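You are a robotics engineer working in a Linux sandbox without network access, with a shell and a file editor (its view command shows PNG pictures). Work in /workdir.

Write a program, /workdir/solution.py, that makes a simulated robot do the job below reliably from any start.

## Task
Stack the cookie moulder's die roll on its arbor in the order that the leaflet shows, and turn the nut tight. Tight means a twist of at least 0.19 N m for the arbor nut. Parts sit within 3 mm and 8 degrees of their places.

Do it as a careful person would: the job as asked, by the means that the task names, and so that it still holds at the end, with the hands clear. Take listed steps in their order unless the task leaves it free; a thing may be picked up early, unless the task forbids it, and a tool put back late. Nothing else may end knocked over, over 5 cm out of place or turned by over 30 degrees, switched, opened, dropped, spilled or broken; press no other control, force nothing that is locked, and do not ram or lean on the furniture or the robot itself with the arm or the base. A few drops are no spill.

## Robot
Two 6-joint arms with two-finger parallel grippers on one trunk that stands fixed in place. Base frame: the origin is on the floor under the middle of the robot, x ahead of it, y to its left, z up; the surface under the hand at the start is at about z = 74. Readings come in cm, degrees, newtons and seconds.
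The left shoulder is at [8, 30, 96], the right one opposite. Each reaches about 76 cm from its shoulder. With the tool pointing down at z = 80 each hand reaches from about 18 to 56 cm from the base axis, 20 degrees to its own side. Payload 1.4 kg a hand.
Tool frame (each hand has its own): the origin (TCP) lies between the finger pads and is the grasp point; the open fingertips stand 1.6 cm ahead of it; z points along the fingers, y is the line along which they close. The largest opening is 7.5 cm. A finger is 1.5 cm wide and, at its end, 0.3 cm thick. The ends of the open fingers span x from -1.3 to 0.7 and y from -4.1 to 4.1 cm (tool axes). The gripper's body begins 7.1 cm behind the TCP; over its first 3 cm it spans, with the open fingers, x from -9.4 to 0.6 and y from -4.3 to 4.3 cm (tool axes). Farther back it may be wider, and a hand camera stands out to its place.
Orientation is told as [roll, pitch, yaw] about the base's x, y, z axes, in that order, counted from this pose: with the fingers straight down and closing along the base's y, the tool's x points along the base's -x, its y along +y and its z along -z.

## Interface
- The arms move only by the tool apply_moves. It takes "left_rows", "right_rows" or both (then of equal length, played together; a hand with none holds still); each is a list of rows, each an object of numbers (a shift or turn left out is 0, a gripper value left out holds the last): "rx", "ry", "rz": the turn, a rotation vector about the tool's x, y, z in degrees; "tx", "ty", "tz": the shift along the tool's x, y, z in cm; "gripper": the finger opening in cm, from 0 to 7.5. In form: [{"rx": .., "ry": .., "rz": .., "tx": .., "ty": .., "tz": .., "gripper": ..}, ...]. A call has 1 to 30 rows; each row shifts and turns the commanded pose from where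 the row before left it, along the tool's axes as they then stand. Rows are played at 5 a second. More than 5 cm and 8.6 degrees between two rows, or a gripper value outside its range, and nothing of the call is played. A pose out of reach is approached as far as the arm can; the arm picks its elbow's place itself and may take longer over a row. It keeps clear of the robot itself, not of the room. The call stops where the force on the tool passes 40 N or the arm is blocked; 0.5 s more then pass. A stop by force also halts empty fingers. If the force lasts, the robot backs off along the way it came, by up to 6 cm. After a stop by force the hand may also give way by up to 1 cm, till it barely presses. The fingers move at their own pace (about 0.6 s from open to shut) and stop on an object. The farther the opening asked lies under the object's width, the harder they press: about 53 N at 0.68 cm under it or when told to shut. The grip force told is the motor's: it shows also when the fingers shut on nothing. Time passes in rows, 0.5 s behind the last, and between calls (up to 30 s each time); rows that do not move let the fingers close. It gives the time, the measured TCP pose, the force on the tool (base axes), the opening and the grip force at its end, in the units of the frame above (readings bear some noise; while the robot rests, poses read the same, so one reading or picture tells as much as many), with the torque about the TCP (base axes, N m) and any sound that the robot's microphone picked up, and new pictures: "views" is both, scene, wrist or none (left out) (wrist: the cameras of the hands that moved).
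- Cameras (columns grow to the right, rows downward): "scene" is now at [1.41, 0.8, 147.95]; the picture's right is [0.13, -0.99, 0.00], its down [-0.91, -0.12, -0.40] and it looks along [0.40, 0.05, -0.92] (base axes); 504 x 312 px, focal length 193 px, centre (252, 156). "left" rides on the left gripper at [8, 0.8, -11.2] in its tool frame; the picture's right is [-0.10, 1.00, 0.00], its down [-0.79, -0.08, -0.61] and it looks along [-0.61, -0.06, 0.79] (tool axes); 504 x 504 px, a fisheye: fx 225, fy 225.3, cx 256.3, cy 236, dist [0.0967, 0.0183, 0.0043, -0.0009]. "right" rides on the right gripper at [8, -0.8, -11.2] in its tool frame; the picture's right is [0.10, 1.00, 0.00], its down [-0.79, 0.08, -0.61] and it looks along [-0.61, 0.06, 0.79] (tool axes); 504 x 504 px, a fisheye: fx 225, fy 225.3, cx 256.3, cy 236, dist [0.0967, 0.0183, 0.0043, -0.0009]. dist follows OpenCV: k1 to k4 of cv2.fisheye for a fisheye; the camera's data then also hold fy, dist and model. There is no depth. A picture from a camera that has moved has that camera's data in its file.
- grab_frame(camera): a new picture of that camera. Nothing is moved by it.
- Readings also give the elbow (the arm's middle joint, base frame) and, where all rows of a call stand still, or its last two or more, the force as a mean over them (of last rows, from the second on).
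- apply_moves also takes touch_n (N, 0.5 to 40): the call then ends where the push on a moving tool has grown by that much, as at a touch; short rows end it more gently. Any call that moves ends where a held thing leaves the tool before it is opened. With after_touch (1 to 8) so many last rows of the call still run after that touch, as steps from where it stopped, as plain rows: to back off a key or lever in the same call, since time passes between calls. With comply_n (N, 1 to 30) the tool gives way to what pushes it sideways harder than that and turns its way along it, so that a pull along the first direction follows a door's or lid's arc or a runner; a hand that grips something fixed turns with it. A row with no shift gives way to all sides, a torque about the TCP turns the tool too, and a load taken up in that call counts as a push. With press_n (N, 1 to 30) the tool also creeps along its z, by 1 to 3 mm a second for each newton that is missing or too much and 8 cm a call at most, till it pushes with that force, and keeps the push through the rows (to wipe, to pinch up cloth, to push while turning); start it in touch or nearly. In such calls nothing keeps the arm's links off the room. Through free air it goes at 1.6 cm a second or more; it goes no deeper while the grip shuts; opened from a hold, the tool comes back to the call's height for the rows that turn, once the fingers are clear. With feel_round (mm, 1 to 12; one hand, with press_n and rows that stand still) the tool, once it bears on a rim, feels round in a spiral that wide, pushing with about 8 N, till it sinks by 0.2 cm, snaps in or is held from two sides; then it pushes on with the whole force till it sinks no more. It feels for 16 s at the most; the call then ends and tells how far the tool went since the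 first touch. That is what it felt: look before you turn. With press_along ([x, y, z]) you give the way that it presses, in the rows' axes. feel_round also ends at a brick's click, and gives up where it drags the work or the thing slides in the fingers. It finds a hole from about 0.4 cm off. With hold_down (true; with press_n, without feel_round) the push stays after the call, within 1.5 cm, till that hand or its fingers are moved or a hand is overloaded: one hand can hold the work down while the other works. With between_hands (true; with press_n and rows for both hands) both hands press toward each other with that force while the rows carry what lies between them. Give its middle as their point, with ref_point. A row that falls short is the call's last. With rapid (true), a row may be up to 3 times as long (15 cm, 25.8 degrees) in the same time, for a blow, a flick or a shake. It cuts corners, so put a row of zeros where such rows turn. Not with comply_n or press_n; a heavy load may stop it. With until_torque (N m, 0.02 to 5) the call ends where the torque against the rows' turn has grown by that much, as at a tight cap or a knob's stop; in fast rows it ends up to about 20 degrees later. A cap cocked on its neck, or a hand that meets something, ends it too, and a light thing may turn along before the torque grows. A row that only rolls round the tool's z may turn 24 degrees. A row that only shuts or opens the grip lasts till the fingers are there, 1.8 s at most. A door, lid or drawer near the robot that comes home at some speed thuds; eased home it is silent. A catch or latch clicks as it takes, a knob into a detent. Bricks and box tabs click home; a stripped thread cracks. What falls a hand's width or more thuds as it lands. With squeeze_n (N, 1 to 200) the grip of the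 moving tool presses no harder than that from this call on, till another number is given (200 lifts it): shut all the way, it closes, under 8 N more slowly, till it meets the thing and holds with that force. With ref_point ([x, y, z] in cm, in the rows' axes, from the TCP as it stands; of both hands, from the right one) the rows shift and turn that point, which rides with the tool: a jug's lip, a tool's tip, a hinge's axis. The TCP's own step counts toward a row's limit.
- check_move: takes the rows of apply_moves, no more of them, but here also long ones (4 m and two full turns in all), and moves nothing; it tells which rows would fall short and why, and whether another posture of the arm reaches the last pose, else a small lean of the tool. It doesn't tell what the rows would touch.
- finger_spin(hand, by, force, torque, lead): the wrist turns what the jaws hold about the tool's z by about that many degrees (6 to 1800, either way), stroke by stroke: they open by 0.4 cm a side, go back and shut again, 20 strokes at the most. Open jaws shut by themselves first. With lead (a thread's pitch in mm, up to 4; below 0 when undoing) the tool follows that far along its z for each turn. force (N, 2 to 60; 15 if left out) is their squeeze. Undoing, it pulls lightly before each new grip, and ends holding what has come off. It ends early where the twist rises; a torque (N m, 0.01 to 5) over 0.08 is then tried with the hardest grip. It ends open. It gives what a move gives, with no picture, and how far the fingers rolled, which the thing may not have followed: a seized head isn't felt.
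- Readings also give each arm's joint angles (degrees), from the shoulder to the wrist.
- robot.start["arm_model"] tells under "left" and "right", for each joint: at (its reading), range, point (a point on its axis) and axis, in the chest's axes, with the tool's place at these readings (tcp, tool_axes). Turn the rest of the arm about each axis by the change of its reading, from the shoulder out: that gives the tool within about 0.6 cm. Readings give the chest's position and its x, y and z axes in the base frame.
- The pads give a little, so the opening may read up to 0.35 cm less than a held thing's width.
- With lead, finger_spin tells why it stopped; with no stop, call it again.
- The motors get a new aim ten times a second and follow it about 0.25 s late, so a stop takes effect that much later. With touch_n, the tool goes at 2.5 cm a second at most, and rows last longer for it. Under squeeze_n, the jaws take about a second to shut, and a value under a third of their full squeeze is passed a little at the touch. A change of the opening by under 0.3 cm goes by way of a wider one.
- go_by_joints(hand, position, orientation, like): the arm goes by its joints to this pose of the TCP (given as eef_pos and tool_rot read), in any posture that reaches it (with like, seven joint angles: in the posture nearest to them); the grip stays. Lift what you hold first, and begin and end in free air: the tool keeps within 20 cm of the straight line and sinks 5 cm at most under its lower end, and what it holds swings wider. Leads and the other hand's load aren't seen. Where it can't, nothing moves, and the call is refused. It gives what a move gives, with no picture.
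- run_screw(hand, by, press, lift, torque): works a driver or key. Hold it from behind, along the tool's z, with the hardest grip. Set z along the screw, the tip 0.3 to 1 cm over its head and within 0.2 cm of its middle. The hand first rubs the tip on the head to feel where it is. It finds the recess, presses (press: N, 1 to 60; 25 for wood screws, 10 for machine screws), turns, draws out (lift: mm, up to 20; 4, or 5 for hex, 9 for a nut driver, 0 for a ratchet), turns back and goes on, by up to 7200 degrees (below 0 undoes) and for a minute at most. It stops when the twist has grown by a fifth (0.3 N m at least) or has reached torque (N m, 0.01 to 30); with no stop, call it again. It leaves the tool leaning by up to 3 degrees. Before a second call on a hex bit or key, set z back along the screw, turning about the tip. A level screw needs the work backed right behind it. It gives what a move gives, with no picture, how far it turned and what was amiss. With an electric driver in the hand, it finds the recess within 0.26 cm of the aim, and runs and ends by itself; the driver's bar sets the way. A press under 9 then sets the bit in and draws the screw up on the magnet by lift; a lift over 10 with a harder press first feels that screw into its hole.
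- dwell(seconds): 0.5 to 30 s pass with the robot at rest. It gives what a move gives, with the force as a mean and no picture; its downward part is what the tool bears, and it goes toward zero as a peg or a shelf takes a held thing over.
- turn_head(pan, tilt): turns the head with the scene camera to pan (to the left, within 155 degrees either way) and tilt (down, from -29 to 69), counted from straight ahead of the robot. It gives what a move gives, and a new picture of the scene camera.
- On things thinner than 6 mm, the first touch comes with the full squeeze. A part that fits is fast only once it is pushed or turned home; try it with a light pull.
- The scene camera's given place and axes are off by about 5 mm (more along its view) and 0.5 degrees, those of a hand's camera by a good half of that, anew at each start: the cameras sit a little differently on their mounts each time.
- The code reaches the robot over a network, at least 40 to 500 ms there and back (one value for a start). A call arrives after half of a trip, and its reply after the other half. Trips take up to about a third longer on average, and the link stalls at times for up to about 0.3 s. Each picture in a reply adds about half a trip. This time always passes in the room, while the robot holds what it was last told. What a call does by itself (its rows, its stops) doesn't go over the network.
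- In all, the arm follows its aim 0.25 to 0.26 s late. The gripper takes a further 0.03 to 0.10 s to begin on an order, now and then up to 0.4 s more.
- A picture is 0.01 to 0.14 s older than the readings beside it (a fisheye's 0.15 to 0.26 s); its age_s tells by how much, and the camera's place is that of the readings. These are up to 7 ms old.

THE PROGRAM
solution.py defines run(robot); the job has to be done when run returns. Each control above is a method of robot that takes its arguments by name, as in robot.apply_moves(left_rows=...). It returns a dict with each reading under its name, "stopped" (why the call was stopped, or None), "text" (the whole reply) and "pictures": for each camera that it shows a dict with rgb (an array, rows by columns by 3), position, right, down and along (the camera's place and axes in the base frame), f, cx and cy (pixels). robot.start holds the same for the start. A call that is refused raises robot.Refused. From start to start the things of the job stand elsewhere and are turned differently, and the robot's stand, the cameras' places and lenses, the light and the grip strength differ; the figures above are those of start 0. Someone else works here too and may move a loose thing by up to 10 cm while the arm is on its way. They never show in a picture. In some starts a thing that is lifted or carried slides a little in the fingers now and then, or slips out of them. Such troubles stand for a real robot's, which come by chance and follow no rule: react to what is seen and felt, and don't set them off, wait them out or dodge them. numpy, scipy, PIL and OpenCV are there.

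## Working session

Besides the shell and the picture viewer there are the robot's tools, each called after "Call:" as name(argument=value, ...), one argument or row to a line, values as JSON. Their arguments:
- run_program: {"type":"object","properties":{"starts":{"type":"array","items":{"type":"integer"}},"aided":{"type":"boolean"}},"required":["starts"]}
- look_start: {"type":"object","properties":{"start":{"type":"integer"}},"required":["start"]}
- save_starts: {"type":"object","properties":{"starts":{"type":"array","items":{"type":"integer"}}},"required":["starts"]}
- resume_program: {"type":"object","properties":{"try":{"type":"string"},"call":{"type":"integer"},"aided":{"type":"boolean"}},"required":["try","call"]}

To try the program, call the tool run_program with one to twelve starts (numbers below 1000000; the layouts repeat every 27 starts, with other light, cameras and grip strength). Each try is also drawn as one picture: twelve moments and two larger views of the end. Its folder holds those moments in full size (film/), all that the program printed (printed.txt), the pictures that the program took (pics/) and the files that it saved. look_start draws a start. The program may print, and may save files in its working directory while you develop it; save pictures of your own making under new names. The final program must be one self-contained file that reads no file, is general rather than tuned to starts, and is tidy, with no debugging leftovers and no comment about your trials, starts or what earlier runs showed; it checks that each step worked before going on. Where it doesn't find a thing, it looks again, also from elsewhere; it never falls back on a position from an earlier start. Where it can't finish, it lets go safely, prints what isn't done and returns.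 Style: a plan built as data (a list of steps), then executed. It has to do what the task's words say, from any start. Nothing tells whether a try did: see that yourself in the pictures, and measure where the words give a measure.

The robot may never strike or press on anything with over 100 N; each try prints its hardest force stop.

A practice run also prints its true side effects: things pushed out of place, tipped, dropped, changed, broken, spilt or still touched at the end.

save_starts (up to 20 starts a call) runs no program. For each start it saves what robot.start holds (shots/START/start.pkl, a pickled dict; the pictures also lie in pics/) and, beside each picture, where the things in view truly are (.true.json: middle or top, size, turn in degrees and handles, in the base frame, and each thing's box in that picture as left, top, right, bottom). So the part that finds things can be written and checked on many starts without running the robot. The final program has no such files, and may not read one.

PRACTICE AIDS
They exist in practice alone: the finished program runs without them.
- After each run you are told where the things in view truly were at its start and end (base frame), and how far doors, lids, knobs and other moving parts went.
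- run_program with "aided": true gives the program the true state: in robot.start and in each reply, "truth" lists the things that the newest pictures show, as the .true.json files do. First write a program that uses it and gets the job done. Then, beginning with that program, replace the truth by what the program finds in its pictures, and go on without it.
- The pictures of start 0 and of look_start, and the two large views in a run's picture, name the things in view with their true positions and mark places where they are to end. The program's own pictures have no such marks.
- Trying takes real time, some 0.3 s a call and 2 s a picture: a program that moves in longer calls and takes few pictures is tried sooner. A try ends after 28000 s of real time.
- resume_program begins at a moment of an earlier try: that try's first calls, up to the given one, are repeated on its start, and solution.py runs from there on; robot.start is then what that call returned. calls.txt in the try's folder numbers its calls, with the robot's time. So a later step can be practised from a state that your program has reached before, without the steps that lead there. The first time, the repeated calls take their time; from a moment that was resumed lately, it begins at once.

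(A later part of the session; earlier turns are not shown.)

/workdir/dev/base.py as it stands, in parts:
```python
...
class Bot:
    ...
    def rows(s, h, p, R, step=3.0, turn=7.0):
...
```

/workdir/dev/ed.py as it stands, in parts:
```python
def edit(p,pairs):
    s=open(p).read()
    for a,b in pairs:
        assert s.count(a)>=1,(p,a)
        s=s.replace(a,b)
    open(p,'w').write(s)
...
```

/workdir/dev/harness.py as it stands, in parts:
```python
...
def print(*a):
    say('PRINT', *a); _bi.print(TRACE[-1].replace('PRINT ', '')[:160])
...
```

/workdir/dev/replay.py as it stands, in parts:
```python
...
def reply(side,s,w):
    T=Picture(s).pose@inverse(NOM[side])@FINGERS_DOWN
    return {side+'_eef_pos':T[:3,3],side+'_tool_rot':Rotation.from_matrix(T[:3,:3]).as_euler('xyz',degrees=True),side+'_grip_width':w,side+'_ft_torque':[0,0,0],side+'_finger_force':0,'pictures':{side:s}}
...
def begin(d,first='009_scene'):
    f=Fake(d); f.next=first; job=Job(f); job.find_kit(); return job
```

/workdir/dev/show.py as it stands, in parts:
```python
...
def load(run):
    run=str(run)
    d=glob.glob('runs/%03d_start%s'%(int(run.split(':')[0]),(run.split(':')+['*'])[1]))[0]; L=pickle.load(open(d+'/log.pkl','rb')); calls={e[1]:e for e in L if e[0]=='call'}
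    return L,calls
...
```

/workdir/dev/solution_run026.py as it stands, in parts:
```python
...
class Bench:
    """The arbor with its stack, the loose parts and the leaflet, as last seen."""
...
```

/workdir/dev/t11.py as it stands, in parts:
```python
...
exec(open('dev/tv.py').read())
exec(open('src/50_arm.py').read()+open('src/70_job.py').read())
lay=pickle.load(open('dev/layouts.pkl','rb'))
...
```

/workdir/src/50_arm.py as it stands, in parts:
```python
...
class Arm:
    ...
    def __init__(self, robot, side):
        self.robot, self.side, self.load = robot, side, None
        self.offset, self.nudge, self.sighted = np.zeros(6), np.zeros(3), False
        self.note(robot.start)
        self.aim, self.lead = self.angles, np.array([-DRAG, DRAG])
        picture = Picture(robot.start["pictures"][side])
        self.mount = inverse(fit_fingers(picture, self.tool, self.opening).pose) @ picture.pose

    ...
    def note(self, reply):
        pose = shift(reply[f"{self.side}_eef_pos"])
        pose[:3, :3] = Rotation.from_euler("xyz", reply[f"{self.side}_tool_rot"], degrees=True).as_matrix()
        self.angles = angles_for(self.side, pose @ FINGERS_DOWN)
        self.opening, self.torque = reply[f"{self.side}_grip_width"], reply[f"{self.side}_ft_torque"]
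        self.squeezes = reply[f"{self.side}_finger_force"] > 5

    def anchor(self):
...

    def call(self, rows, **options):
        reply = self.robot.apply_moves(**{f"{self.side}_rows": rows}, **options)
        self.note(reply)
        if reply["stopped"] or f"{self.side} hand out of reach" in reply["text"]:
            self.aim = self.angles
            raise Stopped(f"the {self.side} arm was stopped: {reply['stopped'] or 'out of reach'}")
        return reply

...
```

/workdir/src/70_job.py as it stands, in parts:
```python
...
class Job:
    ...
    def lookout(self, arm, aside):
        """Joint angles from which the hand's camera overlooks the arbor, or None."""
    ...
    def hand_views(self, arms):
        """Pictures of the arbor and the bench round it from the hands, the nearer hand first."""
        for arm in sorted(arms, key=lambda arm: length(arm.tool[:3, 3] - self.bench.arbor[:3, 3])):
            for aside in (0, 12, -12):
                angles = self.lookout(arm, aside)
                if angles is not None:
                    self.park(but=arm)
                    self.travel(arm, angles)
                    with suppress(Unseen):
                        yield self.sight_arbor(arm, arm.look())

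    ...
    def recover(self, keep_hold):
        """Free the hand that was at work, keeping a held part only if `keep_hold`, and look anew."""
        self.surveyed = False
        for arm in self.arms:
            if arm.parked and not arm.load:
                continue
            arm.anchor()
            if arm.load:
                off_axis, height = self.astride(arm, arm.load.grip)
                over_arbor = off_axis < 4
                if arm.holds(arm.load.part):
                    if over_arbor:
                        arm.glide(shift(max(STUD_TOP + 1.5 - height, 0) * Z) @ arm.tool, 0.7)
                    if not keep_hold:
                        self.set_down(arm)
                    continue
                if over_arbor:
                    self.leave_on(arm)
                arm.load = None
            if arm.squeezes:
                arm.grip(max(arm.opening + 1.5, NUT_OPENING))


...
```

```bash
cd /workdir && awk -F'[# ]' '$2>=8 && $2<=62' runs/028_start529/trace.txt | grep -v "corr\|NOTE" | cut -c1-150; echo; awk -F'[# ]' '$2>=8 && $2<=16' runs/028_start519/trace.txt | cut -c1-130
```

```text
#8 20s SURVEY white 1.06 [43.5  4. ] end c 1.01 [40.8 -5. ] space 0.98 [61.   5.7] drive 0.97 [34.3  8.4] arbor 0.95 [56.9 16.5] blue  0.91 [34.8 17.5
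#8 20s STEP 3 free the parts that the stack would wall in
#8 20s PICK spacer [59.86 -1.38] right cost 5.93 az 27.98 tilt 40 6.36
#10 31s   sweep right 2 [51.   6.3 99. ] err [0.01 0.4  0.54] F [-8.2 -7.3 -4.1] w 7.49
#11 32s INJECT unseen
#11 32s PRINT free the parts that the stack would wall in: the arbor is not to be made out from any side
#11 32s RECOVER {'keep_hold': True}
#12 34s STEP 3 free the parts that the stack would wall in
#14 42s   sweep right 2 [ 26.8 -44.8 103.8] err [-0.21 -0.06  0.02] F [ 2.6 -0.2  1.2] w 7.49
#15 44s SURVEY white 1.07 [43.4  4. ] end c 0.99 [40.8 -5. ] space 0.98 [61.   5.7] drive 0.96 [34.3  8.4] arbor 0.95 [56.9 16.5] blue  0.93 [34.8 17.
#15 44s PICK spacer [59.86 -1.38] right cost 5.93 az 27.98 tilt 40 6.36
#17 55s   sweep right 2 [50.6  6.2 98.9] err [-0.46  0.3   0.45] F [-5.3 -5.1 -2.4] w 7.49
#18 56s   fit arbor True 0.63 tip d [-0.66 -1.71 -0.16] [0.6 1.7 0.2]
#19 60s   grip 6.36 6.40 0.00 F [-3.4 -3.8 -1.3]
#20 64s   sweep right 3 [55.1 -3.9 80.8] err [-0.08 -0.06 -0.4 ] F [ 5.3  2.  -0.3] w 6.40
#21 65s   fit spacer 0.62 d [-0.13 -0.08 -0.22] [-0.5  0.2  0. ]
#22 67s   glide 1 [57.6 -2.6 77.5] err [-0.11  0.15  0.2 ] [ 0.  -0.1 -0. ] F [-6.1 -3.9  2. ] w 6.40
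#23 68s   fit spacer 0.69 d [-0.16  0.33 -0.02] [-0.6  0.3 -0. ]
#23 68s INJECT short
#24 70s   glide 1 [57.6 -2.3 75.7] err [0.15 0.28 0.54] [ 0.5 -0.8  0. ] F [1.  0.3 0.6] w 6.40
#26 72s   settle 2 [57.6 -2.3 75.6] err [-0.11 -0.1  -0.02] [-0.1  0.1 -0.1] F [-7.9 -3.8  1.7] w 6.40
#27 75s   grip 0.00 0.00 0.00 F [-0.7 -0.7  1.2]
#28 76s   grip 6.36 6.34 0.10 F [-0.3  0.7  1.2]
#29 79s   glide 1 [53.6 -4.4 80.9] err [-0.09 -0.07 -0.48] [-0.2  0.6  0.1] F [ 3.8  2.5 -1.8] w 6.34
#29 79s PRINT free the parts that the stack would wall in: the fingers missed the spacer
#29 79s RECOVER {'keep_hold': False}
#30 80s STEP 3 free the parts that the stack would wall in
#32 88s   sweep right 2 [ 27.8 -44.  104.3] err [-0.13  0.17  0.09] F [ 2.8 -0.9  1.8] w 6.34
#33 90s SURVEY white 1.06 [43.4  4. ] space 1.00 [61.1  5.7] end c 1.00 [40.8 -5. ] drive 0.97 [34.3  8.4] arbor 0.95 [56.9 16.5] blue  0.92 [34.8 17.
#33 90s PICK spacer [61.13  5.7 ] right cost 9.23 az 52.93 tilt 45 6.36
#34 94s   grip 6.36 6.34 0.20 F [1.7 0.8 1.3]
#36 104s   sweep right 2 [57.5  1.2 81. ] err [-0.15  0.11  0.31] F [-7.5 -3.8  0.5] w 6.34
#37 105s   fit spacer 0.78 d [-0.12  0.43 -0.36] [-0.2  0.2  0. ]
#38 107s   glide 1 [59.4  4.  77.2] err [-0.11  0.    0.12] [0.1 0.2 0.1] F [-6.6 -4.5  1.3] w 6.34
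#39 108s   fit spacer 0.24 d [-0.7  -0.32  0.57] [ 0.3  0.1 -0. ]
#39 108s PRINT free the parts that the stack would wall in: the spacer is not where it was
#39 108s RECOVER {'keep_hold': True}
#40 109s STEP 3 free the parts that the stack would wall in
#42 119s   sweep right 2 [ 27.9 -44.1 104.3] err [-0.04  0.06  0.12] F [ 1.4 -0.5  1.1] w 6.34
#43 121s SURVEY white 1.06 [43.4  4. ] space 1.06 [62.  15.3] end c 1.01 [40.8 -5. ] drive 0.96 [34.3  8.3] arbor 0.95 [56.7 16.5] blue  0.92 [34.8 17
#43 121s STEP 4 put on the part of panel 2
#43 121s PICK drive gear [34.28  8.31] left cost 6.19 az -72.49 tilt 35 7.50
#44 130s   sweep left 2 [50.5  8.  98.5] err [-0.32  0.    0.04] F [ 3.1 -1.3  1.4] w 7.49
#45 131s   fit arbor True 0.80 tip d [-0.58 -0.91 -0.14] [ 1.9  0.3 -1.6]
#46 134s   grip 7.50 7.49 0.10 F [ 1.3  0.7 -0.8]
#47 138s   sweep left 2 [32.8 12.9 81.3] err [-0.08  0.08 -0.22] F [ 0.6  1.  -1.6] w 7.49
#48 139s   fit drive gear 0.92 d [ 0.45 -0.14 -0.04] [ -0.1   0.1 -27.1]
#49 142s   glide 1 [34.1 10.2 77.8] err [0.12 0.19 0.02] [0.1 0.1 0.1] F [-2.9  2.6  1.3] w 7.49
#50 143s   fit drive gear 0.93 d [ 0.08 -0.01 -0.1 ] [-0.3  0.1  0.2]
#51 145s   glide 1 [34.6  8.8 75.8] err [ 0.17 -0.06  0.04] [0.1 0.2 0.1] F [-1.8  1.4  2.2] w 7.49
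#53 147s   settle 2 [34.6  8.8 75.7] err [-0.29  0.21 -0.22] [0.2 0.5 0.4] F [ 0.6 -0.2  1.3] w 7.49
#54 149s   grip 0.00 5.66 37.90 F [-0.8  0.5  1.5]
#55 152s   glide 1 [33.4 11.8 81.1] err [-0.31  0.1  -0.34] [0.6 0.1 0. ] F [ 1.2 -1.5 -2.2] w 5.66
#56 157s   sweep left 3 [51.4  7.3 97.5] err [-0.29 -0.05 -0.33] F [-5.6  3.9 -2.1] w 5.66
#57 158s   fit drive gear 0.89 d [ 0.1  -0.05 -0.07] [ 0.1 -0.2  0.4]
#57 158s   fit arbor False 0.78 tip d [0.2  0.15 0.02] [ 0.2 -0.   0.2]
#58 160s   glide 1 [51.6  7.5 95.8] err [-0.09 -0.2   0.16] [0.1 0.1 0.1] F [ 0.  -0.9  0.4] w 5.66
#61 164s   settle 3 [51.6  7.5 95.6] err [ 0.02 -0.02  0.03] [0. 0. 0.] F [-2.4  0.5 -2.1] w 5.66
#62 166s   glide 1 [51.6  7.5 94. ] err [-0.04  0.01  0.24] [0. 0. 0.] F [ 3.3 -1.7  0.9] w 5.66

#8 18s SURVEY white 1.06 [50.2 26.3] drive 1.03 [34.3 -2.5] end c 1.01 [56.8 -9.7] blue  0.95 [60.  17.7] green 0.91 [42.5 -0.9] s
#10 28s   sweep left 2 [53.   1.5 98.5] err [0.21 0.05 0.03] F [-6.4  4.2 -4.1] w 7.51
#11 28s INJECT unseen
#13 37s   sweep left 2 [ 27.3  44.8 103.8] err [0.24 0.06 0.03] F [2.  0.  1.5] w 7.51
#15 44s   sweep right 2 [52.9 -0.4 98.9] err [0.13 0.24 0.37] F [-9.7 -6.1 -4.3] w 7.51
#16 46s   fit arbor True 0.83 tip d [-2.59  0.8   0.45] [ 0.7 -0.3  0.9]
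#16 46s   corr right [-1.5  1.3 -0.4 -0.3  0.  -0.7] [1.6 0.4 0.4]
#16 46s SURVEY space 1.15 [62.1  2.1] white 1.07 [50.6 25.5] blue  1.04 [59.9 16.9] drive 1.03 [34.3 -2.5] end c 1.01 [56.8 -9.7] 
#16 46s STEP 3 free the parts that the stack would wall in
#16 46s PICK spacer [62.09  2.1 ] left cost 10.98 az -51.44 tilt 40 5.36
```

```bash
cd /workdir && cat > dev/t61.py <<'E'
exec(open('dev/replay.py').read())
seen=set()
job=begin('runs/026_start529')
for d in sorted(sum([glob.glob('runs/0%s_*'%r) for r in (16,19,21,25,27)],[])):
    L=pickle.load(open(d+'/log.pkl','rb')); S=[e[3] for e in L if e[0]=='state'][0]
    key=tuple((S['arbor'][:2,3]/5).round())
    if key in seen: continue
    seen.add(key); job.bench=Bench(S['arbor'],S['leaflet'])
    print(d[5:],S['arbor'][:2,3].round(0),*[arm.side+' '+''.join('+' if job.lookout(arm,a) is not None else '.' for a in (-12,-9,-6,-4,0,4,6,9,12)) for arm in job.arms])
E
python3 dev/t61.py
```

```text
016_start109 [47.  2.] left +++++++++ right +++++++++
016_start112 [47. -4.] left +++++++++ right +++++++++
016_start119 [57. -8.] left ......... right +++++++++
016_start121 [48. 11.] left +++++++++ right .+++++++.
016_start125 [48.  7.] left +++++++++ right +++++++++
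016_start128 [ 45. -28.] left ......... right +++++++++
016_start134 [53. 11.] left +++++++++ right ....+....
019_start272 [47.  7.] left +++++++++ right +++++++++
019_start282 [49.  2.] left +++++++++ right +++++++++
019_start288 [48. -3.] left +++++++++ right +++++++++
021_start405 [ 49. -13.] left ..+++++.. right +++++++++
021_start416 [58. -8.] left ......... right .+++++++.
021_start418 [46. 11.] left +++++++++ right .+++++++.
021_start421 [53.  6.] left +++++++++ right .+++++++.
027_start519 [54.  0.] left .+++++++. right .+++++++.
```

```bash
cd /workdir && python3 - <<'E'
import sys; sys.path.insert(0,'dev')
from ed import edit
edit('src/70_job.py',[('for aside in (0, 12, -12):','for aside in (0, 9, -9):'),('if arm.squeezes:','if arm.shut:')])
edit('src/50_arm.py',[('''        self.squeezes = reply[f"{self.side}_finger_force"] > 5
''',''),
('self.robot, self.side, self.load = robot, side, None','self.robot, self.side, self.load, self.shut = robot, side, None, False'),
('''    def call(self, rows, **options):
''','''    def call(self, rows, **options):
        if "gripper" in rows[0]:
            self.shut = rows[0]["gripper"] == 0
''')])
E
dev/mk.sh x0
```

```text
(no output)
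```

Call:
run_program(
  starts=[568,570,572,574,576,578,580,582,584,586,588,590],
  aided=false,
)

```text
start 568: the program ran to its end; ended at 762 s after 321 calls; force stops 0; side effects: none; picture: runs/029_start568/film.png
truly, at the start (base frame, cm): drive gear middle [36.9, 5.5, 74.8], turned -56.0 degrees; spacer middle [26.2, 3.5, 74.6], turned 146.0 degrees; blue die ring middle [57.6, 24.4, 75.5], turned 99.0 degrees; spacer middle [50.9, -9.2, 74.6], turned 36.0 degrees; white die ring middle [31.6, 14.8, 75.5], turned -174.0 degrees; spacer middle [34.5, -17.0, 74.6], turned -76.0 degrees; green die ring middle [41.6, 16.8, 75.5], turned 64.0 degrees; end collar middle [33.1, -5.3, 74.7], turned -86.0 degrees; arbor nut middle [27.9, -14.0, 75.0], turned -111.0 degrees; jam cookie middle [38.7, 36.1, 75.8], turned -78.0 degrees; jam cookie middle [44.8, 36.1, 75.8], turned -39.0 degrees; striped cookie middle [32.1, 36.1, 75.9], turned 115.0 degrees; cocoa cookie middle [38.6, 43.2, 75.8], turned -169.0 degrees; striped cookie middle [51.4, 36.2, 75.9], turned 71.0 degrees; cocoa cookie middle [45.2, 43.3, 75.8], turned 31.0 degrees; cocoa cookie middle [31.9, 43.1, 75.8], turned -147.0 degrees
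truly, at the end (base frame, cm): drive gear middle [47.0, 1.0, 77.0], turned -30.0 degrees; blue die ring middle [47.0, 1.0, 80.5], turned 90.0 degrees; spacer middle [47.0, 0.9, 86.8], turned 48.0 degrees; white die ring middle [47.0, 1.0, 84.7], turned -152.0 degrees; green die ring middle [47.0, 1.0, 88.9], turned 28.0 degrees; end collar middle [47.0, 1.0, 91.1], turned -99.0 degrees; arbor nut middle [47.0, 1.0, 92.9], turned -144.0 degrees; cocoa cookie middle [31.9, 43.1, 75.8], turned -147.0 degrees; cocoa cookie middle [31.9, 50.1, 75.8], turned 87.0 degrees; striped cookie middle [32.1, 36.1, 75.9], turned 115.0 degrees; cocoa cookie middle [38.6, 43.2, 75.8], turned -169.0 degrees; jam cookie middle [38.5, 50.2, 75.8], turned 31.0 degrees; stop pin middle [51.0, 58.2, 84.8], turned 180.0 degrees; jam cookie middle [38.7, 36.1, 75.8], turned -78.0 degrees; cocoa cookie middle [45.2, 43.3, 75.8], turned 31.0 degrees; jam cookie middle [45.2, 50.4, 75.8], turned -73.0 degrees
#16 42s put on the part of panel 2: the drive gear is not where it was
#321 762s The die roll is stacked and its nut is tight.

start 570: the program ran to its end; ended at 666 s after 330 calls; force stops 0; side effects: none; picture: runs/029_start570/film.png
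truly, at the start (base frame, cm): drive gear middle [32.2, 29.1, 74.8], turned -90.0 degrees; spacer middle [26.4, -2.0, 74.6], turned -4.0 degrees; blue die ring middle [50.3, 15.1, 75.5], turned 26.0 degrees; spacer middle [48.5, -6.2, 74.6], turned 127.0 degrees; white die ring middle [30.6, 14.5, 75.5], turned 35.0 degrees; spacer middle [52.9, -15.4, 74.6], turned -104.0 degrees; green die ring middle [40.6, 14.7, 75.5], turned 141.0 degrees; end collar middle [30.9, -14.6, 74.7], turned 66.0 degrees; arbor nut middle [38.0, -1.2, 75.0], turned 76.0 degrees; jam cookie middle [38.7, 41.1, 75.8], turned -78.0 degrees; jam cookie middle [44.8, 41.1, 75.8], turned -39.0 degrees; striped cookie middle [32.1, 41.1, 75.9], turned 115.0 degrees; striped cookie middle [51.4, 41.2, 75.9], turned 71.0 degrees; cocoa cookie middle [38.6, 48.2, 75.8], turned -169.0 degrees; cocoa cookie middle [45.2, 48.3, 75.8], turned 31.0 degrees; cookie board middle [45.0, 48.2, 74.5], turned -90.0 degrees
truly, at the end (base frame, cm): drive gear middle [47.0, 6.0, 77.0], turned -150.0 degrees; blue die ring middle [47.0, 6.0, 80.5], turned 27.0 degrees; white die ring middle [47.0, 6.0, 84.7], turned 30.0 degrees; spacer middle [46.9, 6.0, 86.8], turned -79.0 degrees; green die ring middle [47.0, 6.0, 88.9], turned 151.0 degrees; end collar middle [47.1, 6.0, 91.1], turned 96.0 degrees; arbor nut middle [47.0, 6.0, 92.9], turned 78.0 degrees; striped cookie middle [32.1, 41.1, 75.9], turned 115.0 degrees; cocoa cookie middle [31.9, 48.1, 75.8], turned -147.0 degrees; jam cookie middle [38.7, 41.1, 75.8], turned -78.0 degrees; cocoa cookie middle [31.9, 55.1, 75.8], turned 87.0 degrees; cocoa cookie middle [38.6, 48.2, 75.8], turned -169.0 degrees; jam cookie middle [38.5, 55.2, 75.8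], turned 31.0 degrees; jam cookie middle [44.8, 41.1, 75.8], turned -39.0 degrees; cocoa cookie middle [45.2, 48.3, 75.8], turned 31.0 degrees; stop pin middle [51.0, 63.2, 84.8], turned 180.0 degrees
#20 42s put on the part of panel 2: the left arm was stopped: stopped in row 7 (left hand): the held thing left the tool; the commanded pose is now the measured
#79 136s put on the part of panel 4: the blue die ring is not where it was
#201 345s put on the part of panel 8: the left arm was stopped: stopped in row 7 (left hand): the held thing left the tool; the commanded pose is now the measur
#330 666s The die roll is stacked and its nut is tight.

start 572: the program ran to its end; ended at 829 s after 368 calls; force stops 0; side effects: none; picture: runs/029_start572/film.png
truly, at the start (base frame, cm): drive gear middle [42.3, 0.5, 74.8], turned 145.0 degrees; spacer middle [34.4, -14.2, 74.6], turned 170.0 degrees; blue die ring middle [51.4, 15.9, 75.5], turned 150.0 degrees; spacer middle [43.4, 22.3, 74.6], turned -74.0 degrees; white die ring middle [37.7, 13.7, 75.5], turned 174.0 degrees; spacer middle [57.9, -18.9, 74.6], turned -88.0 degrees; green die ring middle [33.5, 2.3, 75.5], turned 110.0 degrees; end collar middle [44.1, -9.3, 74.7], turned 180.0 degrees; arbor nut middle [59.2, -3.9, 75.0], turned 117.0 degrees; striped cookie middle [37.1, 36.1, 75.9], turned 115.0 degrees; jam cookie middle [43.7, 36.1, 75.8], turned -78.0 degrees; jam cookie middle [49.8, 36.1, 75.8], turned -39.0 degrees; cocoa cookie middle [36.9, 43.1, 75.8], turned -147.0 degrees; cocoa cookie middle [43.6, 43.2, 75.8], turned -169.0 degrees; cocoa cookie middle [50.2, 43.3, 75.8], turned 31.0 degrees; striped cookie middle [56.4, 36.2, 75.9], turned 71.0 degrees
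truly, at the end (base frame, cm): drive gear middle [52.0, 1.0, 77.0], turned 150.0 degrees; spacer middle [52.1, 1.0, 78.4], turned -164.0 degrees; blue die ring middle [52.0, 1.0, 80.5], turned 149.0 degrees; spacer middle [52.1, 1.0, 82.6], turned -78.0 degrees; white die ring middle [52.0, 1.0, 84.7], turned -151.0 degrees; spacer middle [52.0, 1.1, 86.8], turned -33.0 degrees; green die ring middle [52.0, 1.0, 88.9], turned 92.0 degrees; end collar middle [52.0, 1.0, 91.1], turned 180.0 degrees; arbor nut middle [52.0, 1.0, 92.9], turned 80.0 degrees; cocoa cookie middle [36.9, 43.1, 75.8], turned -147.0 degrees; cocoa cookie middle [36.9, 50.1, 75.8], turned 87.0 degrees; striped cookie middle [37.1, 36.1, 75.9], turned 115.0 degrees; cocoa cookie middle [43.6, 43.2, 75.8], turned -169.0 degrees; jam cookie middle [43.5, 50.2, 75.8], turned 31.0 degrees; jam cookie middle [43.7, 36.1, 75.8], turned -78.0 degrees; stop pin middle [56.0, 58.2, 84.8], turned 180.0 degrees
#60 138s put on the part of panel 3: the spacer is not where it was
#368 829s The die roll is stacked and its nut is tight.

start 574: the program ran to its end; ended at 726 s after 327 calls; force stops 0; side effects: none; picture: runs/029_start574/film.png
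truly, at the start (base frame, cm): drive gear middle [39.2, 12.1, 74.8], turned 98.0 degrees; spacer middle [43.2, -14.6, 74.6], turned -178.0 degrees; blue die ring middle [33.1, -4.6, 75.5], turned 40.0 degrees; spacer middle [35.4, -21.6, 74.6], turned -67.0 degrees; white die ring middle [51.5, 14.6, 75.5], turned 116.0 degrees; spacer middle [55.8, -25.8, 74.6], turned 98.0 degrees; green die ring middle [38.7, 20.9, 75.5], turned -175.0 degrees; end collar middle [46.7, -21.4, 74.7], turned -105.0 degrees; arbor nut middle [27.7, -14.3, 75.0], turned -7.0 degrees; jam cookie middle [38.7, 31.1, 75.8], turned -78.0 degrees; jam cookie middle [44.8, 31.1, 75.8], turned -39.0 degrees; striped cookie middle [32.1, 31.1, 75.9], turned 115.0 degrees; cocoa cookie middle [38.6, 38.2, 75.8], turned -169.0 degrees; cocoa cookie middle [45.2, 38.3, 75.8], turned 31.0 degrees; cookie board middle [45.0, 38.2, 74.5], turned -90.0 degrees; cocoa cookie middle [31.9, 38.1, 75.8], turned -147.0 degrees
truly, at the end (base frame, cm): drive gear middle [47.0, -4.0, 77.0], turned 90.0 degrees; blue die ring middle [47.0, -4.0, 80.5], turned 30.0 degrees; white die ring middle [47.0, -4.0, 84.7], turned 90.0 degrees; spacer middle [47.0, -4.0, 78.4], turned 128.0 degrees; green die ring middle [47.0, -4.0, 88.9], turned 149.0 degrees; end collar middle [47.0, -4.0, 91.1], turned -82.0 degrees; arbor nut middle [47.0, -4.0, 92.9], turned -37.0 degrees; cocoa cookie middle [31.9, 45.1, 75.8], turned 87.0 degrees; cocoa cookie middle [31.9, 38.1, 75.8], turned -147.0 degrees; stop pin middle [51.0, 53.2, 84.8], turned 180.0 degrees; jam cookie middle [38.5, 45.2, 75.8], turned 31.0 degrees; cocoa cookie middle [38.6, 38.2, 75.8], turned -169.0 degrees; striped cookie middle [32.1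, 31.1, 75.9], turned 115.0 degrees; jam cookie middle [38.7, 31.1, 75.8], turned -78.0 degrees; jam cookie middle [45.2, 45.4, 75.8], turned -73.0 degrees; cocoa cookie middle [45.2, 38.3, 75.8], turned 31.0 degrees
#129 239s put on the part of panel 6: the right arm was stopped: stopped in row 7 (right hand): the held thing left the tool; the commanded pose is now the meas
#327 726s The die roll is stacked and its nut is tight.

start 576: the program ran to its end; ended at 561 s after 289 calls; force stops 0; side effects: none; picture: runs/029_start576/film.png
truly, at the start (base frame, cm): drive gear middle [29.6, -4.5, 74.8], turned 101.0 degrees; spacer middle [36.7, -13.6, 74.6], turned 139.0 degrees; blue die ring middle [29.2, 21.6, 75.5], turned -6.0 degrees; spacer middle [49.5, 13.3, 74.6], turned 102.0 degrees; white die ring middle [44.3, 25.9, 75.5], turned 26.0 degrees; spacer middle [49.7, -6.3, 74.6], turned 174.0 degrees; green die ring middle [30.2, 7.1, 75.5], turned -18.0 degrees; end collar middle [42.0, -4.0, 74.7], turned 117.0 degrees; arbor nut middle [37.7, 11.0, 75.0], turned 161.0 degrees; jam cookie middle [38.7, 41.1, 75.8], turned -78.0 degrees; jam cookie middle [44.8, 41.1, 75.8], turned -39.0 degrees; striped cookie middle [32.1, 41.1, 75.9], turned 115.0 degrees; striped cookie middle [51.4, 41.2, 75.9], turned 71.0 degrees; cocoa cookie middle [38.6, 48.2, 75.8], turned -169.0 degrees; cocoa cookie middle [45.2, 48.3, 75.8], turned 31.0 degrees; cookie board middle [45.0, 48.2, 74.5], turned -90.0 degrees
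truly, at the end (base frame, cm): drive gear middle [47.0, 6.0, 77.0], turned 150.0 degrees; blue die ring middle [47.0, 6.0, 80.5], turned 30.0 degrees; spacer middle [47.0, 5.9, 86.8], turned 160.0 degrees; white die ring middle [47.0, 6.0, 84.7], turned 29.0 degrees; green die ring middle [47.0, 6.0, 88.9], turned 29.0 degrees; end collar middle [47.0, 6.0, 91.1], turned 122.0 degrees; arbor nut middle [47.0, 6.0, 92.9], turned 160.0 degrees; striped cookie middle [32.1, 41.1, 75.9], turned 115.0 degrees; cocoa cookie middle [31.9, 48.1, 75.8], turned -147.0 degrees; jam cookie middle [38.7, 41.1, 75.8], turned -78.0 degrees; cocoa cookie middle [38.6, 48.2, 75.8], turned -169.0 degrees; cocoa cookie middle [31.9, 55.1, 75.8], turned 87.0 degrees; jam cookie middle [38.5, 55.2, 75.8], turned 31.0 degrees; jam cookie middle [44.8, 41.1, 75.8], turned -39.0 degrees; cocoa cookie middle [45.2, 48.3, 75.8], turned 31.0 degrees; cookie board middle [45.0, 48.2, 74.5], turned -90.0 degrees
#289 561s The die roll is stacked and its nut is tight.

start 578: the program ran to its end; ended at 686 s after 352 calls; force stops 0; side effects: none; picture: runs/029_start578/film.png
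truly, at the start (base frame, cm): drive gear middle [38.2, 3.7, 74.8], turned 120.0 degrees; spacer middle [63.2, -23.5, 74.6], turned 180.0 degrees; blue die ring middle [44.3, 13.8, 75.5], turned -180.0 degrees; spacer middle [44.8, -21.4, 74.6], turned -53.0 degrees; white die ring middle [49.7, 1.1, 75.5], turned 20.0 degrees; spacer middle [52.2, -23.0, 74.6], turned -130.0 degrees; green die ring middle [47.9, -11.1, 75.5], turned -109.0 degrees; end collar middle [38.6, -9.6, 74.7], turned -55.0 degrees; arbor nut middle [51.7, -29.7, 75.0], turned 162.0 degrees; cocoa cookie middle [41.9, 33.1, 75.8], turned -147.0 degrees; striped cookie middle [42.1, 26.1, 75.9], turned 115.0 degrees; cocoa cookie middle [48.6, 33.2, 75.8], turned -169.0 degrees; jam cookie middle [48.7, 26.1, 75.8], turned -78.0 degrees; cocoa cookie middle [41.9, 40.1, 75.8], turned 87.0 degrees; jam cookie middle [48.5, 40.2, 75.8], turned 31.0 degrees; jam cookie middle [54.8, 26.1, 75.8], turned -39.0 degrees
truly, at the end (base frame, cm): drive gear middle [57.0, -9.0, 77.0], turned 90.0 degrees; spacer middle [57.0, -9.0, 82.6], turned -159.0 degrees; blue die ring middle [57.0, -9.0, 80.5], turned 149.0 degrees; spacer middle [57.0, -9.0, 78.4], turned -42.0 degrees; white die ring middle [57.0, -9.0, 84.7], turned 28.0 degrees; spacer middle [57.0, -8.9, 86.8], turned -107.0 degrees; green die ring middle [57.0, -9.0, 88.9], turned -89.0 degrees; end collar middle [57.0, -9.0, 91.1], turned -75.0 degrees; arbor nut middle [57.0, -9.0, 92.9], turned 179.0 degrees; cocoa cookie middle [41.9, 40.1, 75.8], turned 87.0 degrees; cocoa cookie middle [41.9, 33.1, 75.8], turned -147.0 degrees; jam cookie middle [48.5, 40.2, 75.8], turned 31.0 degrees; striped cookie middle [42.1, 26.1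, 75.9], turned 115.0 degrees; stop pin middle [61.0, 48.2, 84.8], turned 180.0 degrees; cocoa cookie middle [48.6, 33.2, 75.8], turned -169.0 degrees; jam cookie middle [55.2, 40.4, 75.8], turned -73.0 degrees
#152 249s put on the part of panel 7: the spacer is not where it was
#352 686s The die roll is stacked and its nut is tight.

start 580: the program ran to its end; ended at 668 s after 291 calls; force stops 0; side effects: none; picture: runs/029_start580/film.png
truly, at the start (base frame, cm): drive gear middle [29.6, 30.0, 74.8], turned 124.0 degrees; spacer middle [49.8, 0.7, 74.6], turned 2.0 degrees; blue die ring middle [51.4, 34.7, 75.5], turned -71.0 degrees; spacer middle [34.9, 2.7, 74.6], turned 20.0 degrees; white die ring middle [45.2, 22.5, 75.5], turned 52.0 degrees; spacer middle [35.9, 10.4, 74.6], turned -95.0 degrees; green die ring middle [40.1, 37.2, 75.5], turned 112.0 degrees; end collar middle [51.0, -6.8, 74.7], turned -173.0 degrees; arbor nut middle [37.3, 27.1, 75.0], turned -166.0 degrees; jam cookie middle [38.7, 46.1, 75.8], turned -78.0 degrees; jam cookie middle [44.8, 46.1, 75.8], turned -39.0 degrees; striped cookie middle [32.1, 46.1, 75.9], turned 115.0 degrees; striped cookie middle [51.4, 46.2, 75.9], turned 71.0 degrees; cocoa cookie middle [38.6, 53.2, 75.8], turned -169.0 degrees; cocoa cookie middle [45.2, 53.3, 75.8], turned 31.0 degrees; striped cookie middle [58.1, 46.2, 75.9], turned 136.0 degrees
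truly, at the end (base frame, cm): drive gear middle [47.0, 11.0, 77.0], turned 150.0 degrees; blue die ring middle [47.0, 11.0, 80.5], turned -90.0 degrees; white die ring middle [47.0, 11.0, 84.7], turned 32.0 degrees; green die ring middle [47.0, 11.0, 88.9], turned 93.0 degrees; end collar middle [47.0, 11.0, 91.1], turned -159.0 degrees; arbor nut middle [47.0, 11.0, 92.9], turned 166.0 degrees; striped cookie middle [32.1, 46.1, 75.9], turned 115.0 degrees; cocoa cookie middle [31.9, 53.1, 75.8], turned -147.0 degrees; jam cookie middle [38.7, 46.1, 75.8], turned -78.0 degrees; cocoa cookie middle [38.6, 53.2, 75.8], turned -169.0 degrees; cocoa cookie middle [31.9, 60.1, 75.8], turned 87.0 degrees; jam cookie middle [44.8, 46.1, 75.8], turned -39.0 degrees; jam cookie middle [38.5, 60.2, 75.8], turned 31.0 degrees; cocoa cookie middle [45.2, 53.3, 75.8], turned 31.0 degrees; cookie board middle [45.0, 53.2, 74.5], turned -90.0 degrees; stop pin middle [51.0, 68.2, 84.8], turned 180.0 degrees
#291 668s The die roll is stacked and its nut is tight.

start 582: the program ran to its end; ended at 780 s after 381 calls; force stops 0; side effects: none; picture: runs/029_start582/film.png
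truly, at the start (base frame, cm): drive gear middle [32.2, 18.8, 74.8], turned -22.0 degrees; spacer middle [32.1, -13.7, 74.6], turned -70.0 degrees; blue die ring middle [52.8, 14.2, 75.5], turned 140.0 degrees; spacer middle [44.6, -11.0, 74.6], turned -115.0 degrees; white die ring middle [36.3, 7.9, 75.5], turned -15.0 degrees; spacer middle [37.4, -3.8, 74.6], turned 22.0 degrees; green die ring middle [41.7, 22.3, 75.5], turned 49.0 degrees; end collar middle [29.6, -2.8, 74.7], turned -77.0 degrees; arbor nut middle [28.9, -22.2, 75.0], turned 103.0 degrees; jam cookie middle [38.7, 36.1, 75.8], turned -78.0 degrees; jam cookie middle [44.8, 36.1, 75.8], turned -39.0 degrees; striped cookie middle [32.1, 36.1, 75.9], turned 115.0 degrees; striped cookie middle [51.4, 36.2, 75.9], turned 71.0 degrees; cocoa cookie middle [38.6, 43.2, 75.8], turned -169.0 degrees; cocoa cookie middle [45.2, 43.3, 75.8], turned 31.0 degrees; cocoa cookie middle [31.9, 43.1, 75.8], turned -147.0 degrees
truly, at the end (base frame, cm): drive gear middle [47.0, 1.0, 77.0], turned -30.0 degrees; spacer middle [47.0, 1.0, 86.8], turned 2.0 degrees; blue die ring middle [47.0, 1.0, 80.5], turned 150.0 degrees; white die ring middle [47.0, 1.0, 84.7], turned -26.0 degrees; green die ring middle [47.0, 1.0, 88.9], turned 30.0 degrees; end collar middle [47.0, 1.0, 91.1], turned -52.0 degrees; cocoa cookie middle [31.9, 43.1, 75.8], turned -147.0 degrees; cocoa cookie middle [31.9, 50.1, 75.8], turned 87.0 degrees; striped cookie middle [32.1, 36.1, 75.9], turned 115.0 degrees; cocoa cookie middle [38.6, 43.2, 75.8], turned -169.0 degrees; jam cookie middle [38.5, 50.2, 75.8], turned 31.0 degrees; stop pin middle [51.0, 58.2, 84.8], turned 180.0 degrees; jam cookie middle [38.7, 36.1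, 75.8], turned -78.0 degrees; cocoa cookie middle [45.2, 43.3, 75.8], turned 31.0 degrees; jam cookie middle [45.2, 50.4, 75.8], turned -73.0 degrees; jam cookie middle [44.8, 36.1, 75.8], turned -39.0 degrees
#49 86s put on the part of panel 3: the right arm was stopped: stopped in row 7 (right hand): the held thing left the tool; the commanded pose is now the measur
#61 116s put on the part of panel 3: the spacer is not where it was
#75 147s put on the part of panel 3: the left arm was stopped: stopped in row 7 (left hand): the held thing left the tool; the commanded pose is now the measure
#277 457s put on the part of panel 10: the left arm was stopped: stopped in row 13 (left hand): the held thing left the tool; the commanded pose is now the meas
#298 519s put on the part of panel 10: the arbor nut is not to be found
#318 580s put on the part of panel 10: the arbor nut is not to be found
#338 642s put on the part of panel 10: the arbor nut is not to be found
#358 706s put on the part of panel 10: the arbor nut is not to be found
#378 769s put on the part of panel 10: the arbor nut is not to be found
#381 780s Not done: put on the part of panel 10; turn the nut tight; take the hands clear

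start 584: the program ran to its end; ended at 595 s after 306 calls; force stops 0; side effects: none; picture: runs/029_start584/film.png
truly, at the start (base frame, cm): drive gear middle [36.2, 17.3, 74.8], turned 24.0 degrees; spacer middle [42.8, -8.2, 74.6], turned -146.0 degrees; blue die ring middle [54.3, 31.6, 75.5], turned 152.0 degrees; spacer middle [54.3, 13.7, 74.6], turned 102.0 degrees; white die ring middle [31.8, 7.4, 75.5], turned 118.0 degrees; spacer middle [32.2, -4.4, 74.6], turned -82.0 degrees; green die ring middle [34.3, 26.3, 75.5], turned 83.0 degrees; end collar middle [52.3, -9.4, 74.7], turned 33.0 degrees; arbor nut middle [31.2, -11.2, 75.0], turned -3.0 degrees; jam cookie middle [38.7, 41.1, 75.8], turned -78.0 degrees; jam cookie middle [44.8, 41.1, 75.8], turned -39.0 degrees; striped cookie middle [32.1, 41.1, 75.9], turned 115.0 degrees; striped cookie middle [51.4, 41.2, 75.9], turned 71.0 degrees; cocoa cookie middle [38.6, 48.2, 75.8], turned -169.0 degrees; cocoa cookie middle [45.2, 48.3, 75.8], turned 31.0 degrees; cocoa cookie middle [31.9, 48.1, 75.8], turned -147.0 degrees
truly, at the end (base frame, cm): drive gear middle [47.0, 6.0, 77.0], turned 30.0 degrees; blue die ring middle [47.0, 6.0, 80.5], turned 150.0 degrees; white die ring middle [47.0, 6.0, 84.7], turned 149.0 degrees; green die ring middle [47.0, 6.0, 88.9], turned 89.0 degrees; end collar middle [47.1, 6.0, 91.1], turned 34.0 degrees; arbor nut middle [47.0, 6.0, 92.9], turned 14.0 degrees; striped cookie middle [32.1, 41.1, 75.9], turned 115.0 degrees; cocoa cookie middle [31.9, 48.1, 75.8], turned -147.0 degrees; cocoa cookie middle [31.9, 55.1, 75.8], turned 87.0 degrees; jam cookie middle [38.7, 41.1, 75.8], turned -78.0 degrees; cocoa cookie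 middle [38.6, 48.2, 75.8], turned -169.0 degrees; jam cookie middle [38.5, 55.2, 75.8], turned 31.0 degrees; jam cookie middle [44.8, 41.1, 75.8], turned -39.0 degrees; cocoa cookie middle [45.2, 48.3, 75.8], turned 31.0 degrees; stop pin middle [51.0, 63.2, 84.8], turned 180.0 degrees; cookie board middle [45.0, 48.2, 74.5], turned -90.0 degrees
#306 595s The die roll is stacked and its nut is tight.

start 586: the program ran to its end; ended at 618 s after 310 calls; force stops 0; side effects: none; picture: runs/029_start586/film.png
truly, at the start (base frame, cm): drive gear middle [30.7, 16.1, 74.8], turned 20.0 degrees; spacer middle [39.9, -9.7, 74.6], turned 149.0 degrees; blue die ring middle [31.7, 1.3, 75.5], turned -59.0 degrees; spacer middle [42.2, 5.2, 74.6], turned 92.0 degrees; white die ring middle [39.7, 21.3, 75.5], turned -158.0 degrees; spacer middle [43.7, -19.5, 74.6], turned -127.0 degrees; green die ring middle [50.4, 10.9, 75.5], turned -68.0 degrees; end collar middle [31.4, -22.8, 74.7], turned 120.0 degrees; arbor nut middle [50.8, -24.0, 75.0], turned 139.0 degrees; jam cookie middle [38.7, 31.1, 75.8], turned -78.0 degrees; jam cookie middle [44.8, 31.1, 75.8], turned -39.0 degrees; striped cookie middle [32.1, 31.1, 75.9], turned 115.0 degrees; cocoa cookie middle [38.6, 38.2, 75.8], turned -169.0 degrees; cocoa cookie middle [45.2, 38.3, 75.8], turned 31.0 degrees; cookie board middle [45.0, 38.2, 74.5], turned -90.0 degrees; cocoa cookie middle [31.9, 38.1, 75.8], turned -147.0 degrees
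truly, at the end (base frame, cm): drive gear middle [47.0, -4.0, 77.0], turned -31.0 degrees; spacer middle [46.9, -4.0, 82.6], turned 155.0 degrees; blue die ring middle [47.0, -4.0, 80.5], turned -89.0 degrees; spacer middle [47.0, -4.0, 86.8], turned 82.0 degrees; white die ring middle [47.0, -4.0, 84.7], turned 149.0 degrees; spacer middle [47.0, -4.0, 78.4], turned -108.0 degrees; green die ring middle [47.0, -4.0, 88.9], turned -90.0 degrees; end collar middle [47.0, -4.0, 91.1], turned 97.0 degrees; arbor nut middle [47.0, -4.0, 92.9], turned 164.0 degrees; cocoa cookie middle [31.9, 45.1, 75.8], turned 87.0 degrees; cocoa cookie middle [31.9, 38.1, 75.8], turned -147.0 degrees; stop pin middle [51.0, 53.2, 84.8], turned 180.0 degrees; jam cookie middle [38.5, 45.2, 75.8], turned 31.0 degrees; cocoa cookie middle [38.6, 38.2, 75.8], turned -169.0 degrees; striped cookie middle [32.1, 31.1, 75.9], turned 115.0 degrees; jam cookie middle [38.7, 31.1, 75.8], turned -78.0 degrees
#310 617s The die roll is stacked and its nut is tight.

start 588: the program ran to its end; ended at 753 s after 329 calls; force stops 0; side effects: none; picture: runs/029_start588/film.png
truly, at the start (base frame, cm): drive gear middle [34.6, 14.8, 74.8], turned -84.0 degrees; spacer middle [50.2, -3.3, 74.6], turned -11.0 degrees; blue die ring middle [44.2, 16.2, 75.5], turned -103.0 degrees; spacer middle [60.9, 2.5, 74.6], turned 46.0 degrees; white die ring middle [56.5, 15.9, 75.5], turned -163.0 degrees; spacer middle [35.8, 5.9, 74.6], turned -178.0 degrees; green die ring middle [44.5, 31.2, 75.5], turned -79.0 degrees; end collar middle [32.8, 25.6, 74.7], turned 37.0 degrees; arbor nut middle [38.1, -15.9, 75.0], turned -19.0 degrees; striped cookie middle [37.1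, 41.1, 75.9], turned 115.0 degrees; jam cookie middle [43.7, 41.1, 75.8], turned -78.0 degrees; jam cookie middle [49.8, 41.1, 75.8], turned -39.0 degrees; cocoa cookie middle [36.9, 48.1, 75.8], turned -147.0 degrees; cocoa cookie middle [43.6, 48.2, 75.8], turned -169.0 degrees; striped cookie middle [56.4, 41.2, 75.9], turned 71.0 degrees; cocoa cookie middle [50.2, 48.3, 75.8], turned 31.0 degrees
truly, at the end (base frame, cm): drive gear middle [52.0, 6.0, 77.0], turned -91.0 degrees; spacer middle [52.0, 6.0, 86.8], turned -46.0 degrees; blue die ring middle [52.0, 6.0, 80.5], turned -90.0 degrees; white die ring middle [52.0, 6.0, 84.7], turned -148.0 degrees; spacer middle [52.0, 6.0, 82.6], turned -168.0 degrees; green die ring middle [52.0, 6.0, 88.9], turned -90.0 degrees; end collar middle [52.0, 6.1, 91.1], turned 57.0 degrees; arbor nut middle [52.0, 6.0, 92.9], turned 11.0 degrees; striped cookie middle [37.1, 41.1, 75.9], turned 115.0 degrees; cocoa cookie middle [36.9, 48.1, 75.8], turned -147.0 degrees; cocoa cookie middle [36.9, 55.1, 75.8], turned 87.0 degrees; jam cookie middle [43.7, 41.1, 75.8], turned -78.0 degrees; cocoa cookie middle [43.6, 48.2, 75.8], turned -169.0 degrees; jam cookie middle [43.5, 55.2, 75.8], turned 31.0 degrees; jam cookie middle [49.8, 41.1, 75.8], turned -39.0 degrees; cocoa cookie middle [50.2, 48.3, 75.8], turned 31.0 degrees
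#329 753s The die roll is stacked and its nut is tight.

start 590: the program ran to its end; ended at 742 s after 314 calls; force stops 0; side effects: none; picture: runs/029_start590/film.png
truly, at the start (base frame, cm): drive gear middle [28.9, 7.0, 74.8], turned -5.0 degrees; spacer middle [32.0, -18.9, 74.6], turned -122.0 degrees; blue die ring middle [50.7, 16.5, 75.5], turned -150.0 degrees; spacer middle [53.7, -13.7, 74.6], turned -7.0 degrees; white die ring middle [56.2, 5.6, 75.5], turned -17.0 degrees; spacer middle [40.1, 10.8, 74.6], turned -113.0 degrees; green die ring middle [34.8, 21.9, 75.5], turned 175.0 degrees; end collar middle [34.8, -5.2, 74.7], turned 0.0 degrees; arbor nut middle [46.0, -18.0, 75.0], turned -117.0 degrees; jam cookie middle [38.7, 31.1, 75.8], turned -78.0 degrees; jam cookie middle [44.8, 31.1, 75.8], turned -39.0 degrees; striped cookie middle [32.1, 31.1, 75.9], turned 115.0 degrees; cocoa cookie middle [38.6, 38.2, 75.8], turned -169.0 degrees; cocoa cookie middle [45.2, 38.3, 75.8], turned 31.0 degrees; cookie board middle [45.0, 38.2, 74.5], turned -90.0 degrees; cocoa cookie middle [31.9, 38.1, 75.8], turned -147.0 degrees
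truly, at the end (base frame, cm): drive gear middle [47.0, -4.0, 77.0], turned -30.0 degrees; spacer middle [47.0, -4.0, 86.8], turned -102.0 degrees; blue die ring middle [47.0, -4.0, 80.5], turned -150.0 degrees; spacer middle [47.1, -4.0, 82.6], turned 3.0 degrees; white die ring middle [47.0, -4.0, 84.7], turned -30.0 degrees; spacer middle [47.0, -4.0, 78.4], turned -132.0 degrees; green die ring middle [47.0, -4.0, 88.9], turned -149.0 degrees; end collar middle [47.0, -4.1, 91.1], turned 12.0 degrees; arbor nut middle [47.0, -4.0, 92.9], turned -101.0 degrees; cocoa cookie middle [31.9, 45.1, 75.8], turned 87.0 degrees; cocoa cookie middle [31.9, 38.1, 75.8], turned -147.0 degrees; stop pin middle [51.0, 53.2, 84.8], turned 180.0 degrees; jam cookie middle [38.5, 45.2, 75.8], turned 31.0 degrees; cocoa cookie middle [38.6, 38.2, 75.8], turned -169.0 degrees; striped cookie middle [32.1, 31.1, 75.9], turned 115.0 degrees; jam cookie middle [38.7, 31.1, 75.8], turned -78.0 degrees
#314 742s The die roll is stacked and its nut is tight.
```

```bash
cd /workdir && awk -F'[# ]' '$2>=262 && $2<=300' runs/029_start582/trace.txt | grep -v "corr" | cut -c1-260 | awk '!/NOTE None/'; python3 - <<'E'
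import pickle,numpy as np
L=pickle.load(open('runs/029_start582/log.pkl','rb')); C={e[1]:e for e in L if e[0]=='call'}
for n in (276,277,278,279):
    r=C[n][4]; print(n,r['t'],r['left_eef_pos'],r['left_tool_rot'],r['left_grip_width'],[l for l in r['text'].splitlines() if 'heard' in l or 'sound' in l or 'thud' in l])
E
```

```text
#262 433s   glide 1 [47.7  1.7 94.3] err [-0.09 -0.06  0.  ] [ 0.1  0.1 -0. ] F [ 0.5 -0.1  1.2] w 4.83
#263 434s   glide 1 [47.7  1.7 93.3] err [-0.03 -0.12  0.15] [-0.2 -0.2 -0.3] F [0.2 0.8 1.7] w 4.83
#264 435s   glide 1 [47.7  1.7 92.3] err [-0.12 -0.    0.15] [-0.3 -0.1  0. ] F [ 1.8 -1.1  1. ] w 4.83
#265 436s   grip 7.16 7.22 0.10 F [-2.1 -0.8 -0.6]
#266 437s   glide 1 [47.7  1.7 98.2] err [ 0.13 -0.17  0.29] [-0.1 -0.6  0. ] F [-5.9  4.8 -4. ] w 7.22
#267 438s   fit arbor False 0.74 tip d [-0.1  -0.21 -0.05] [ 0.1  0.1 -0.2]
#267 438s   SEAT end collar 0.75 dh 0.02
#267 438s STEP 12 put on the part of panel 10
#267 438s PICK arbor nut [ 29.85 -21.99] left cost 5.08 az -65.36 tilt 35 5.56
#268 440s   grip 5.56 5.59 0.10 F [-4.3  4.2 -1.7]
#269 445s   sweep left 3 [ 28.  -17.8  82.1] err [ 0.17 -0.07  0.18] F [-0.1 -0.8 -0.1] w 5.59
#270 445s   fit arbor nut 0.93 d [ 0.27 -0.39  0.4 ] [-0.7 -0.4  0. ]
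#271 447s   glide 1 [ 29.2 -20.4  78.7] err [ 0.11 -0.14  0.3 ] [-0.3 -0.3 -0. ] F [-2.9  7.7  1.3] w 5.59
#272 448s   fit arbor nut 0.97 d [ 0.23  0.12 -0.04] [-0.4  0.2 -0. ]
#273 449s   glide 1 [ 30.1 -21.6  76.7] err [ 0.07 -0.11  0.18] [-0.  -0.3 -0. ] F [0.3 0.1 0.2] w 5.59
#274 450s   settle 1 [ 30.1 -21.6  76.6] err [ 0.04  0.01 -0.06] [ 0.2 -0.1 -0.3] F [-1.7  2.5  1. ] w 5.59
#275 452s   grip 0.00 3.27 33.60 F [-1.1  1.2  1.4]
#276 454s   glide 1 [ 29.  -19.2  82.2] err [-0.12  0.31 -0.58] [ 0.7  0.3 -0. ] F [ 3.  -5.8 -2.8] w 3.27
#277 457s NOTE stopped in row 13 (left hand): the held thing left the tool; the commanded pose is now the measured one ['heard: thud', 'stopped in row 13 (left hand): the held thing left the tool; the commanded pose is now the measured one']
#277 457s PRINT put on the part of panel 10: the left arm was stopped: stopped in row 13 (left hand): the held thing left the tool; the commanded pose is now the measured one
#277 457s RECOVER {'keep_hold': True}
#279 459s   grip 4.86 4.86 0.00 F [ 1.4 -1.1  0.1]
#279 459s STEP 12 put on the part of panel 10
#281 467s   sweep left 3 [ 27.6  44.8 103.6] err [ 0.3   0.06 -0.17] F [0.8 0.5 2.2] w 4.86
#282 468s SURVEY
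#284 476s   sweep left 2 [46.6  2.7 98.6] err [0.   0.18 0.09] F [-3.3  3.5 -2.1] w 4.86
#285 477s   fit arbor False 0.81 tip d [-0.02 -0.09 -0.08] [-0.2  0.2  0.1]
#285 477s SURVEY
#286 481s   sweep left 2 [51.6  9.9 98.6] err [-0.02 -0.07  0.15] F [ 1.6 -1.7  2.1] w 4.86
#287 482s   fit arbor False 0.88 tip d [-0.02  0.28  0.02] [ 0.  -0.2  0.2]
#287 482s SURVEY
#288 488s   sweep left 2 [41.4 -4.9 98.1] err [-0.11  0.05 -0.41] F [ 1.3 -1.4  0.4] w 4.86
#289 489s   fit arbor False 0.83 tip d [-0.   -0.34  0.26] [-0.  -0.2 -0.2]
#289 489s SURVEY
#291 499s   sweep left 2 [ 27.1  44.8 103.7] err [-0.07 -0.02  0.13] F [3.4 1.2 3.7] w 4.86
#293 506s   sweep right 2 [46.5 -0.2 97.9] err [-0.13 -0.42 -0.59] F [-7.6 -5.9 -4.5] w 4.86
#294 507s   fit arbor False 0.90 tip d [ 0.04  0.13 -0.15] [-0.4  0.5  0.1]
#294 507s SURVEY
#295 511s   sweep right 2 [41.3  7.2 98.3] err [ 0.09 -0.21 -0.25] F [-4.2 -5.2 -2.2] w 4.86
#296 512s   fit arbor False 0.88 tip d [-0.06 -0.02  0.21] [ 0.1 -0.1 -0.4]
#296 512s SURVEY
#297 518s   sweep right 2 [52.  -7.4 98.2] err [-0.03 -0.32 -0.27] F [3.8 1.3 2.2] w 4.86
#298 519s   fit arbor False 0.82 tip d [-0.01 -0.59 -0.19] [ 0.6 -0.4  0.6]
#298 519s SURVEY
#298 519s PRINT put on the part of panel 10: the arbor nut is not to be found
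#298 519s RECOVER {'keep_hold': False}
#299 522s STEP 12 put on the part of panel 10
276 453.9 [27.36, -19.58, 82.08] [2.0, -36.0, -68.9] 3.27 []
277 457.1 [33.42, -13.58, 92.7] [1.7, -36.5, -55.0] 0.0 ['heard: thud']
278 457.8 [33.41, -13.61, 92.75] [1.6, -36.6, -54.9] 0.0 []
279 458.8 [33.43, -13.6, 92.75] [1.6, -36.6, -54.9] 4.86 []
```

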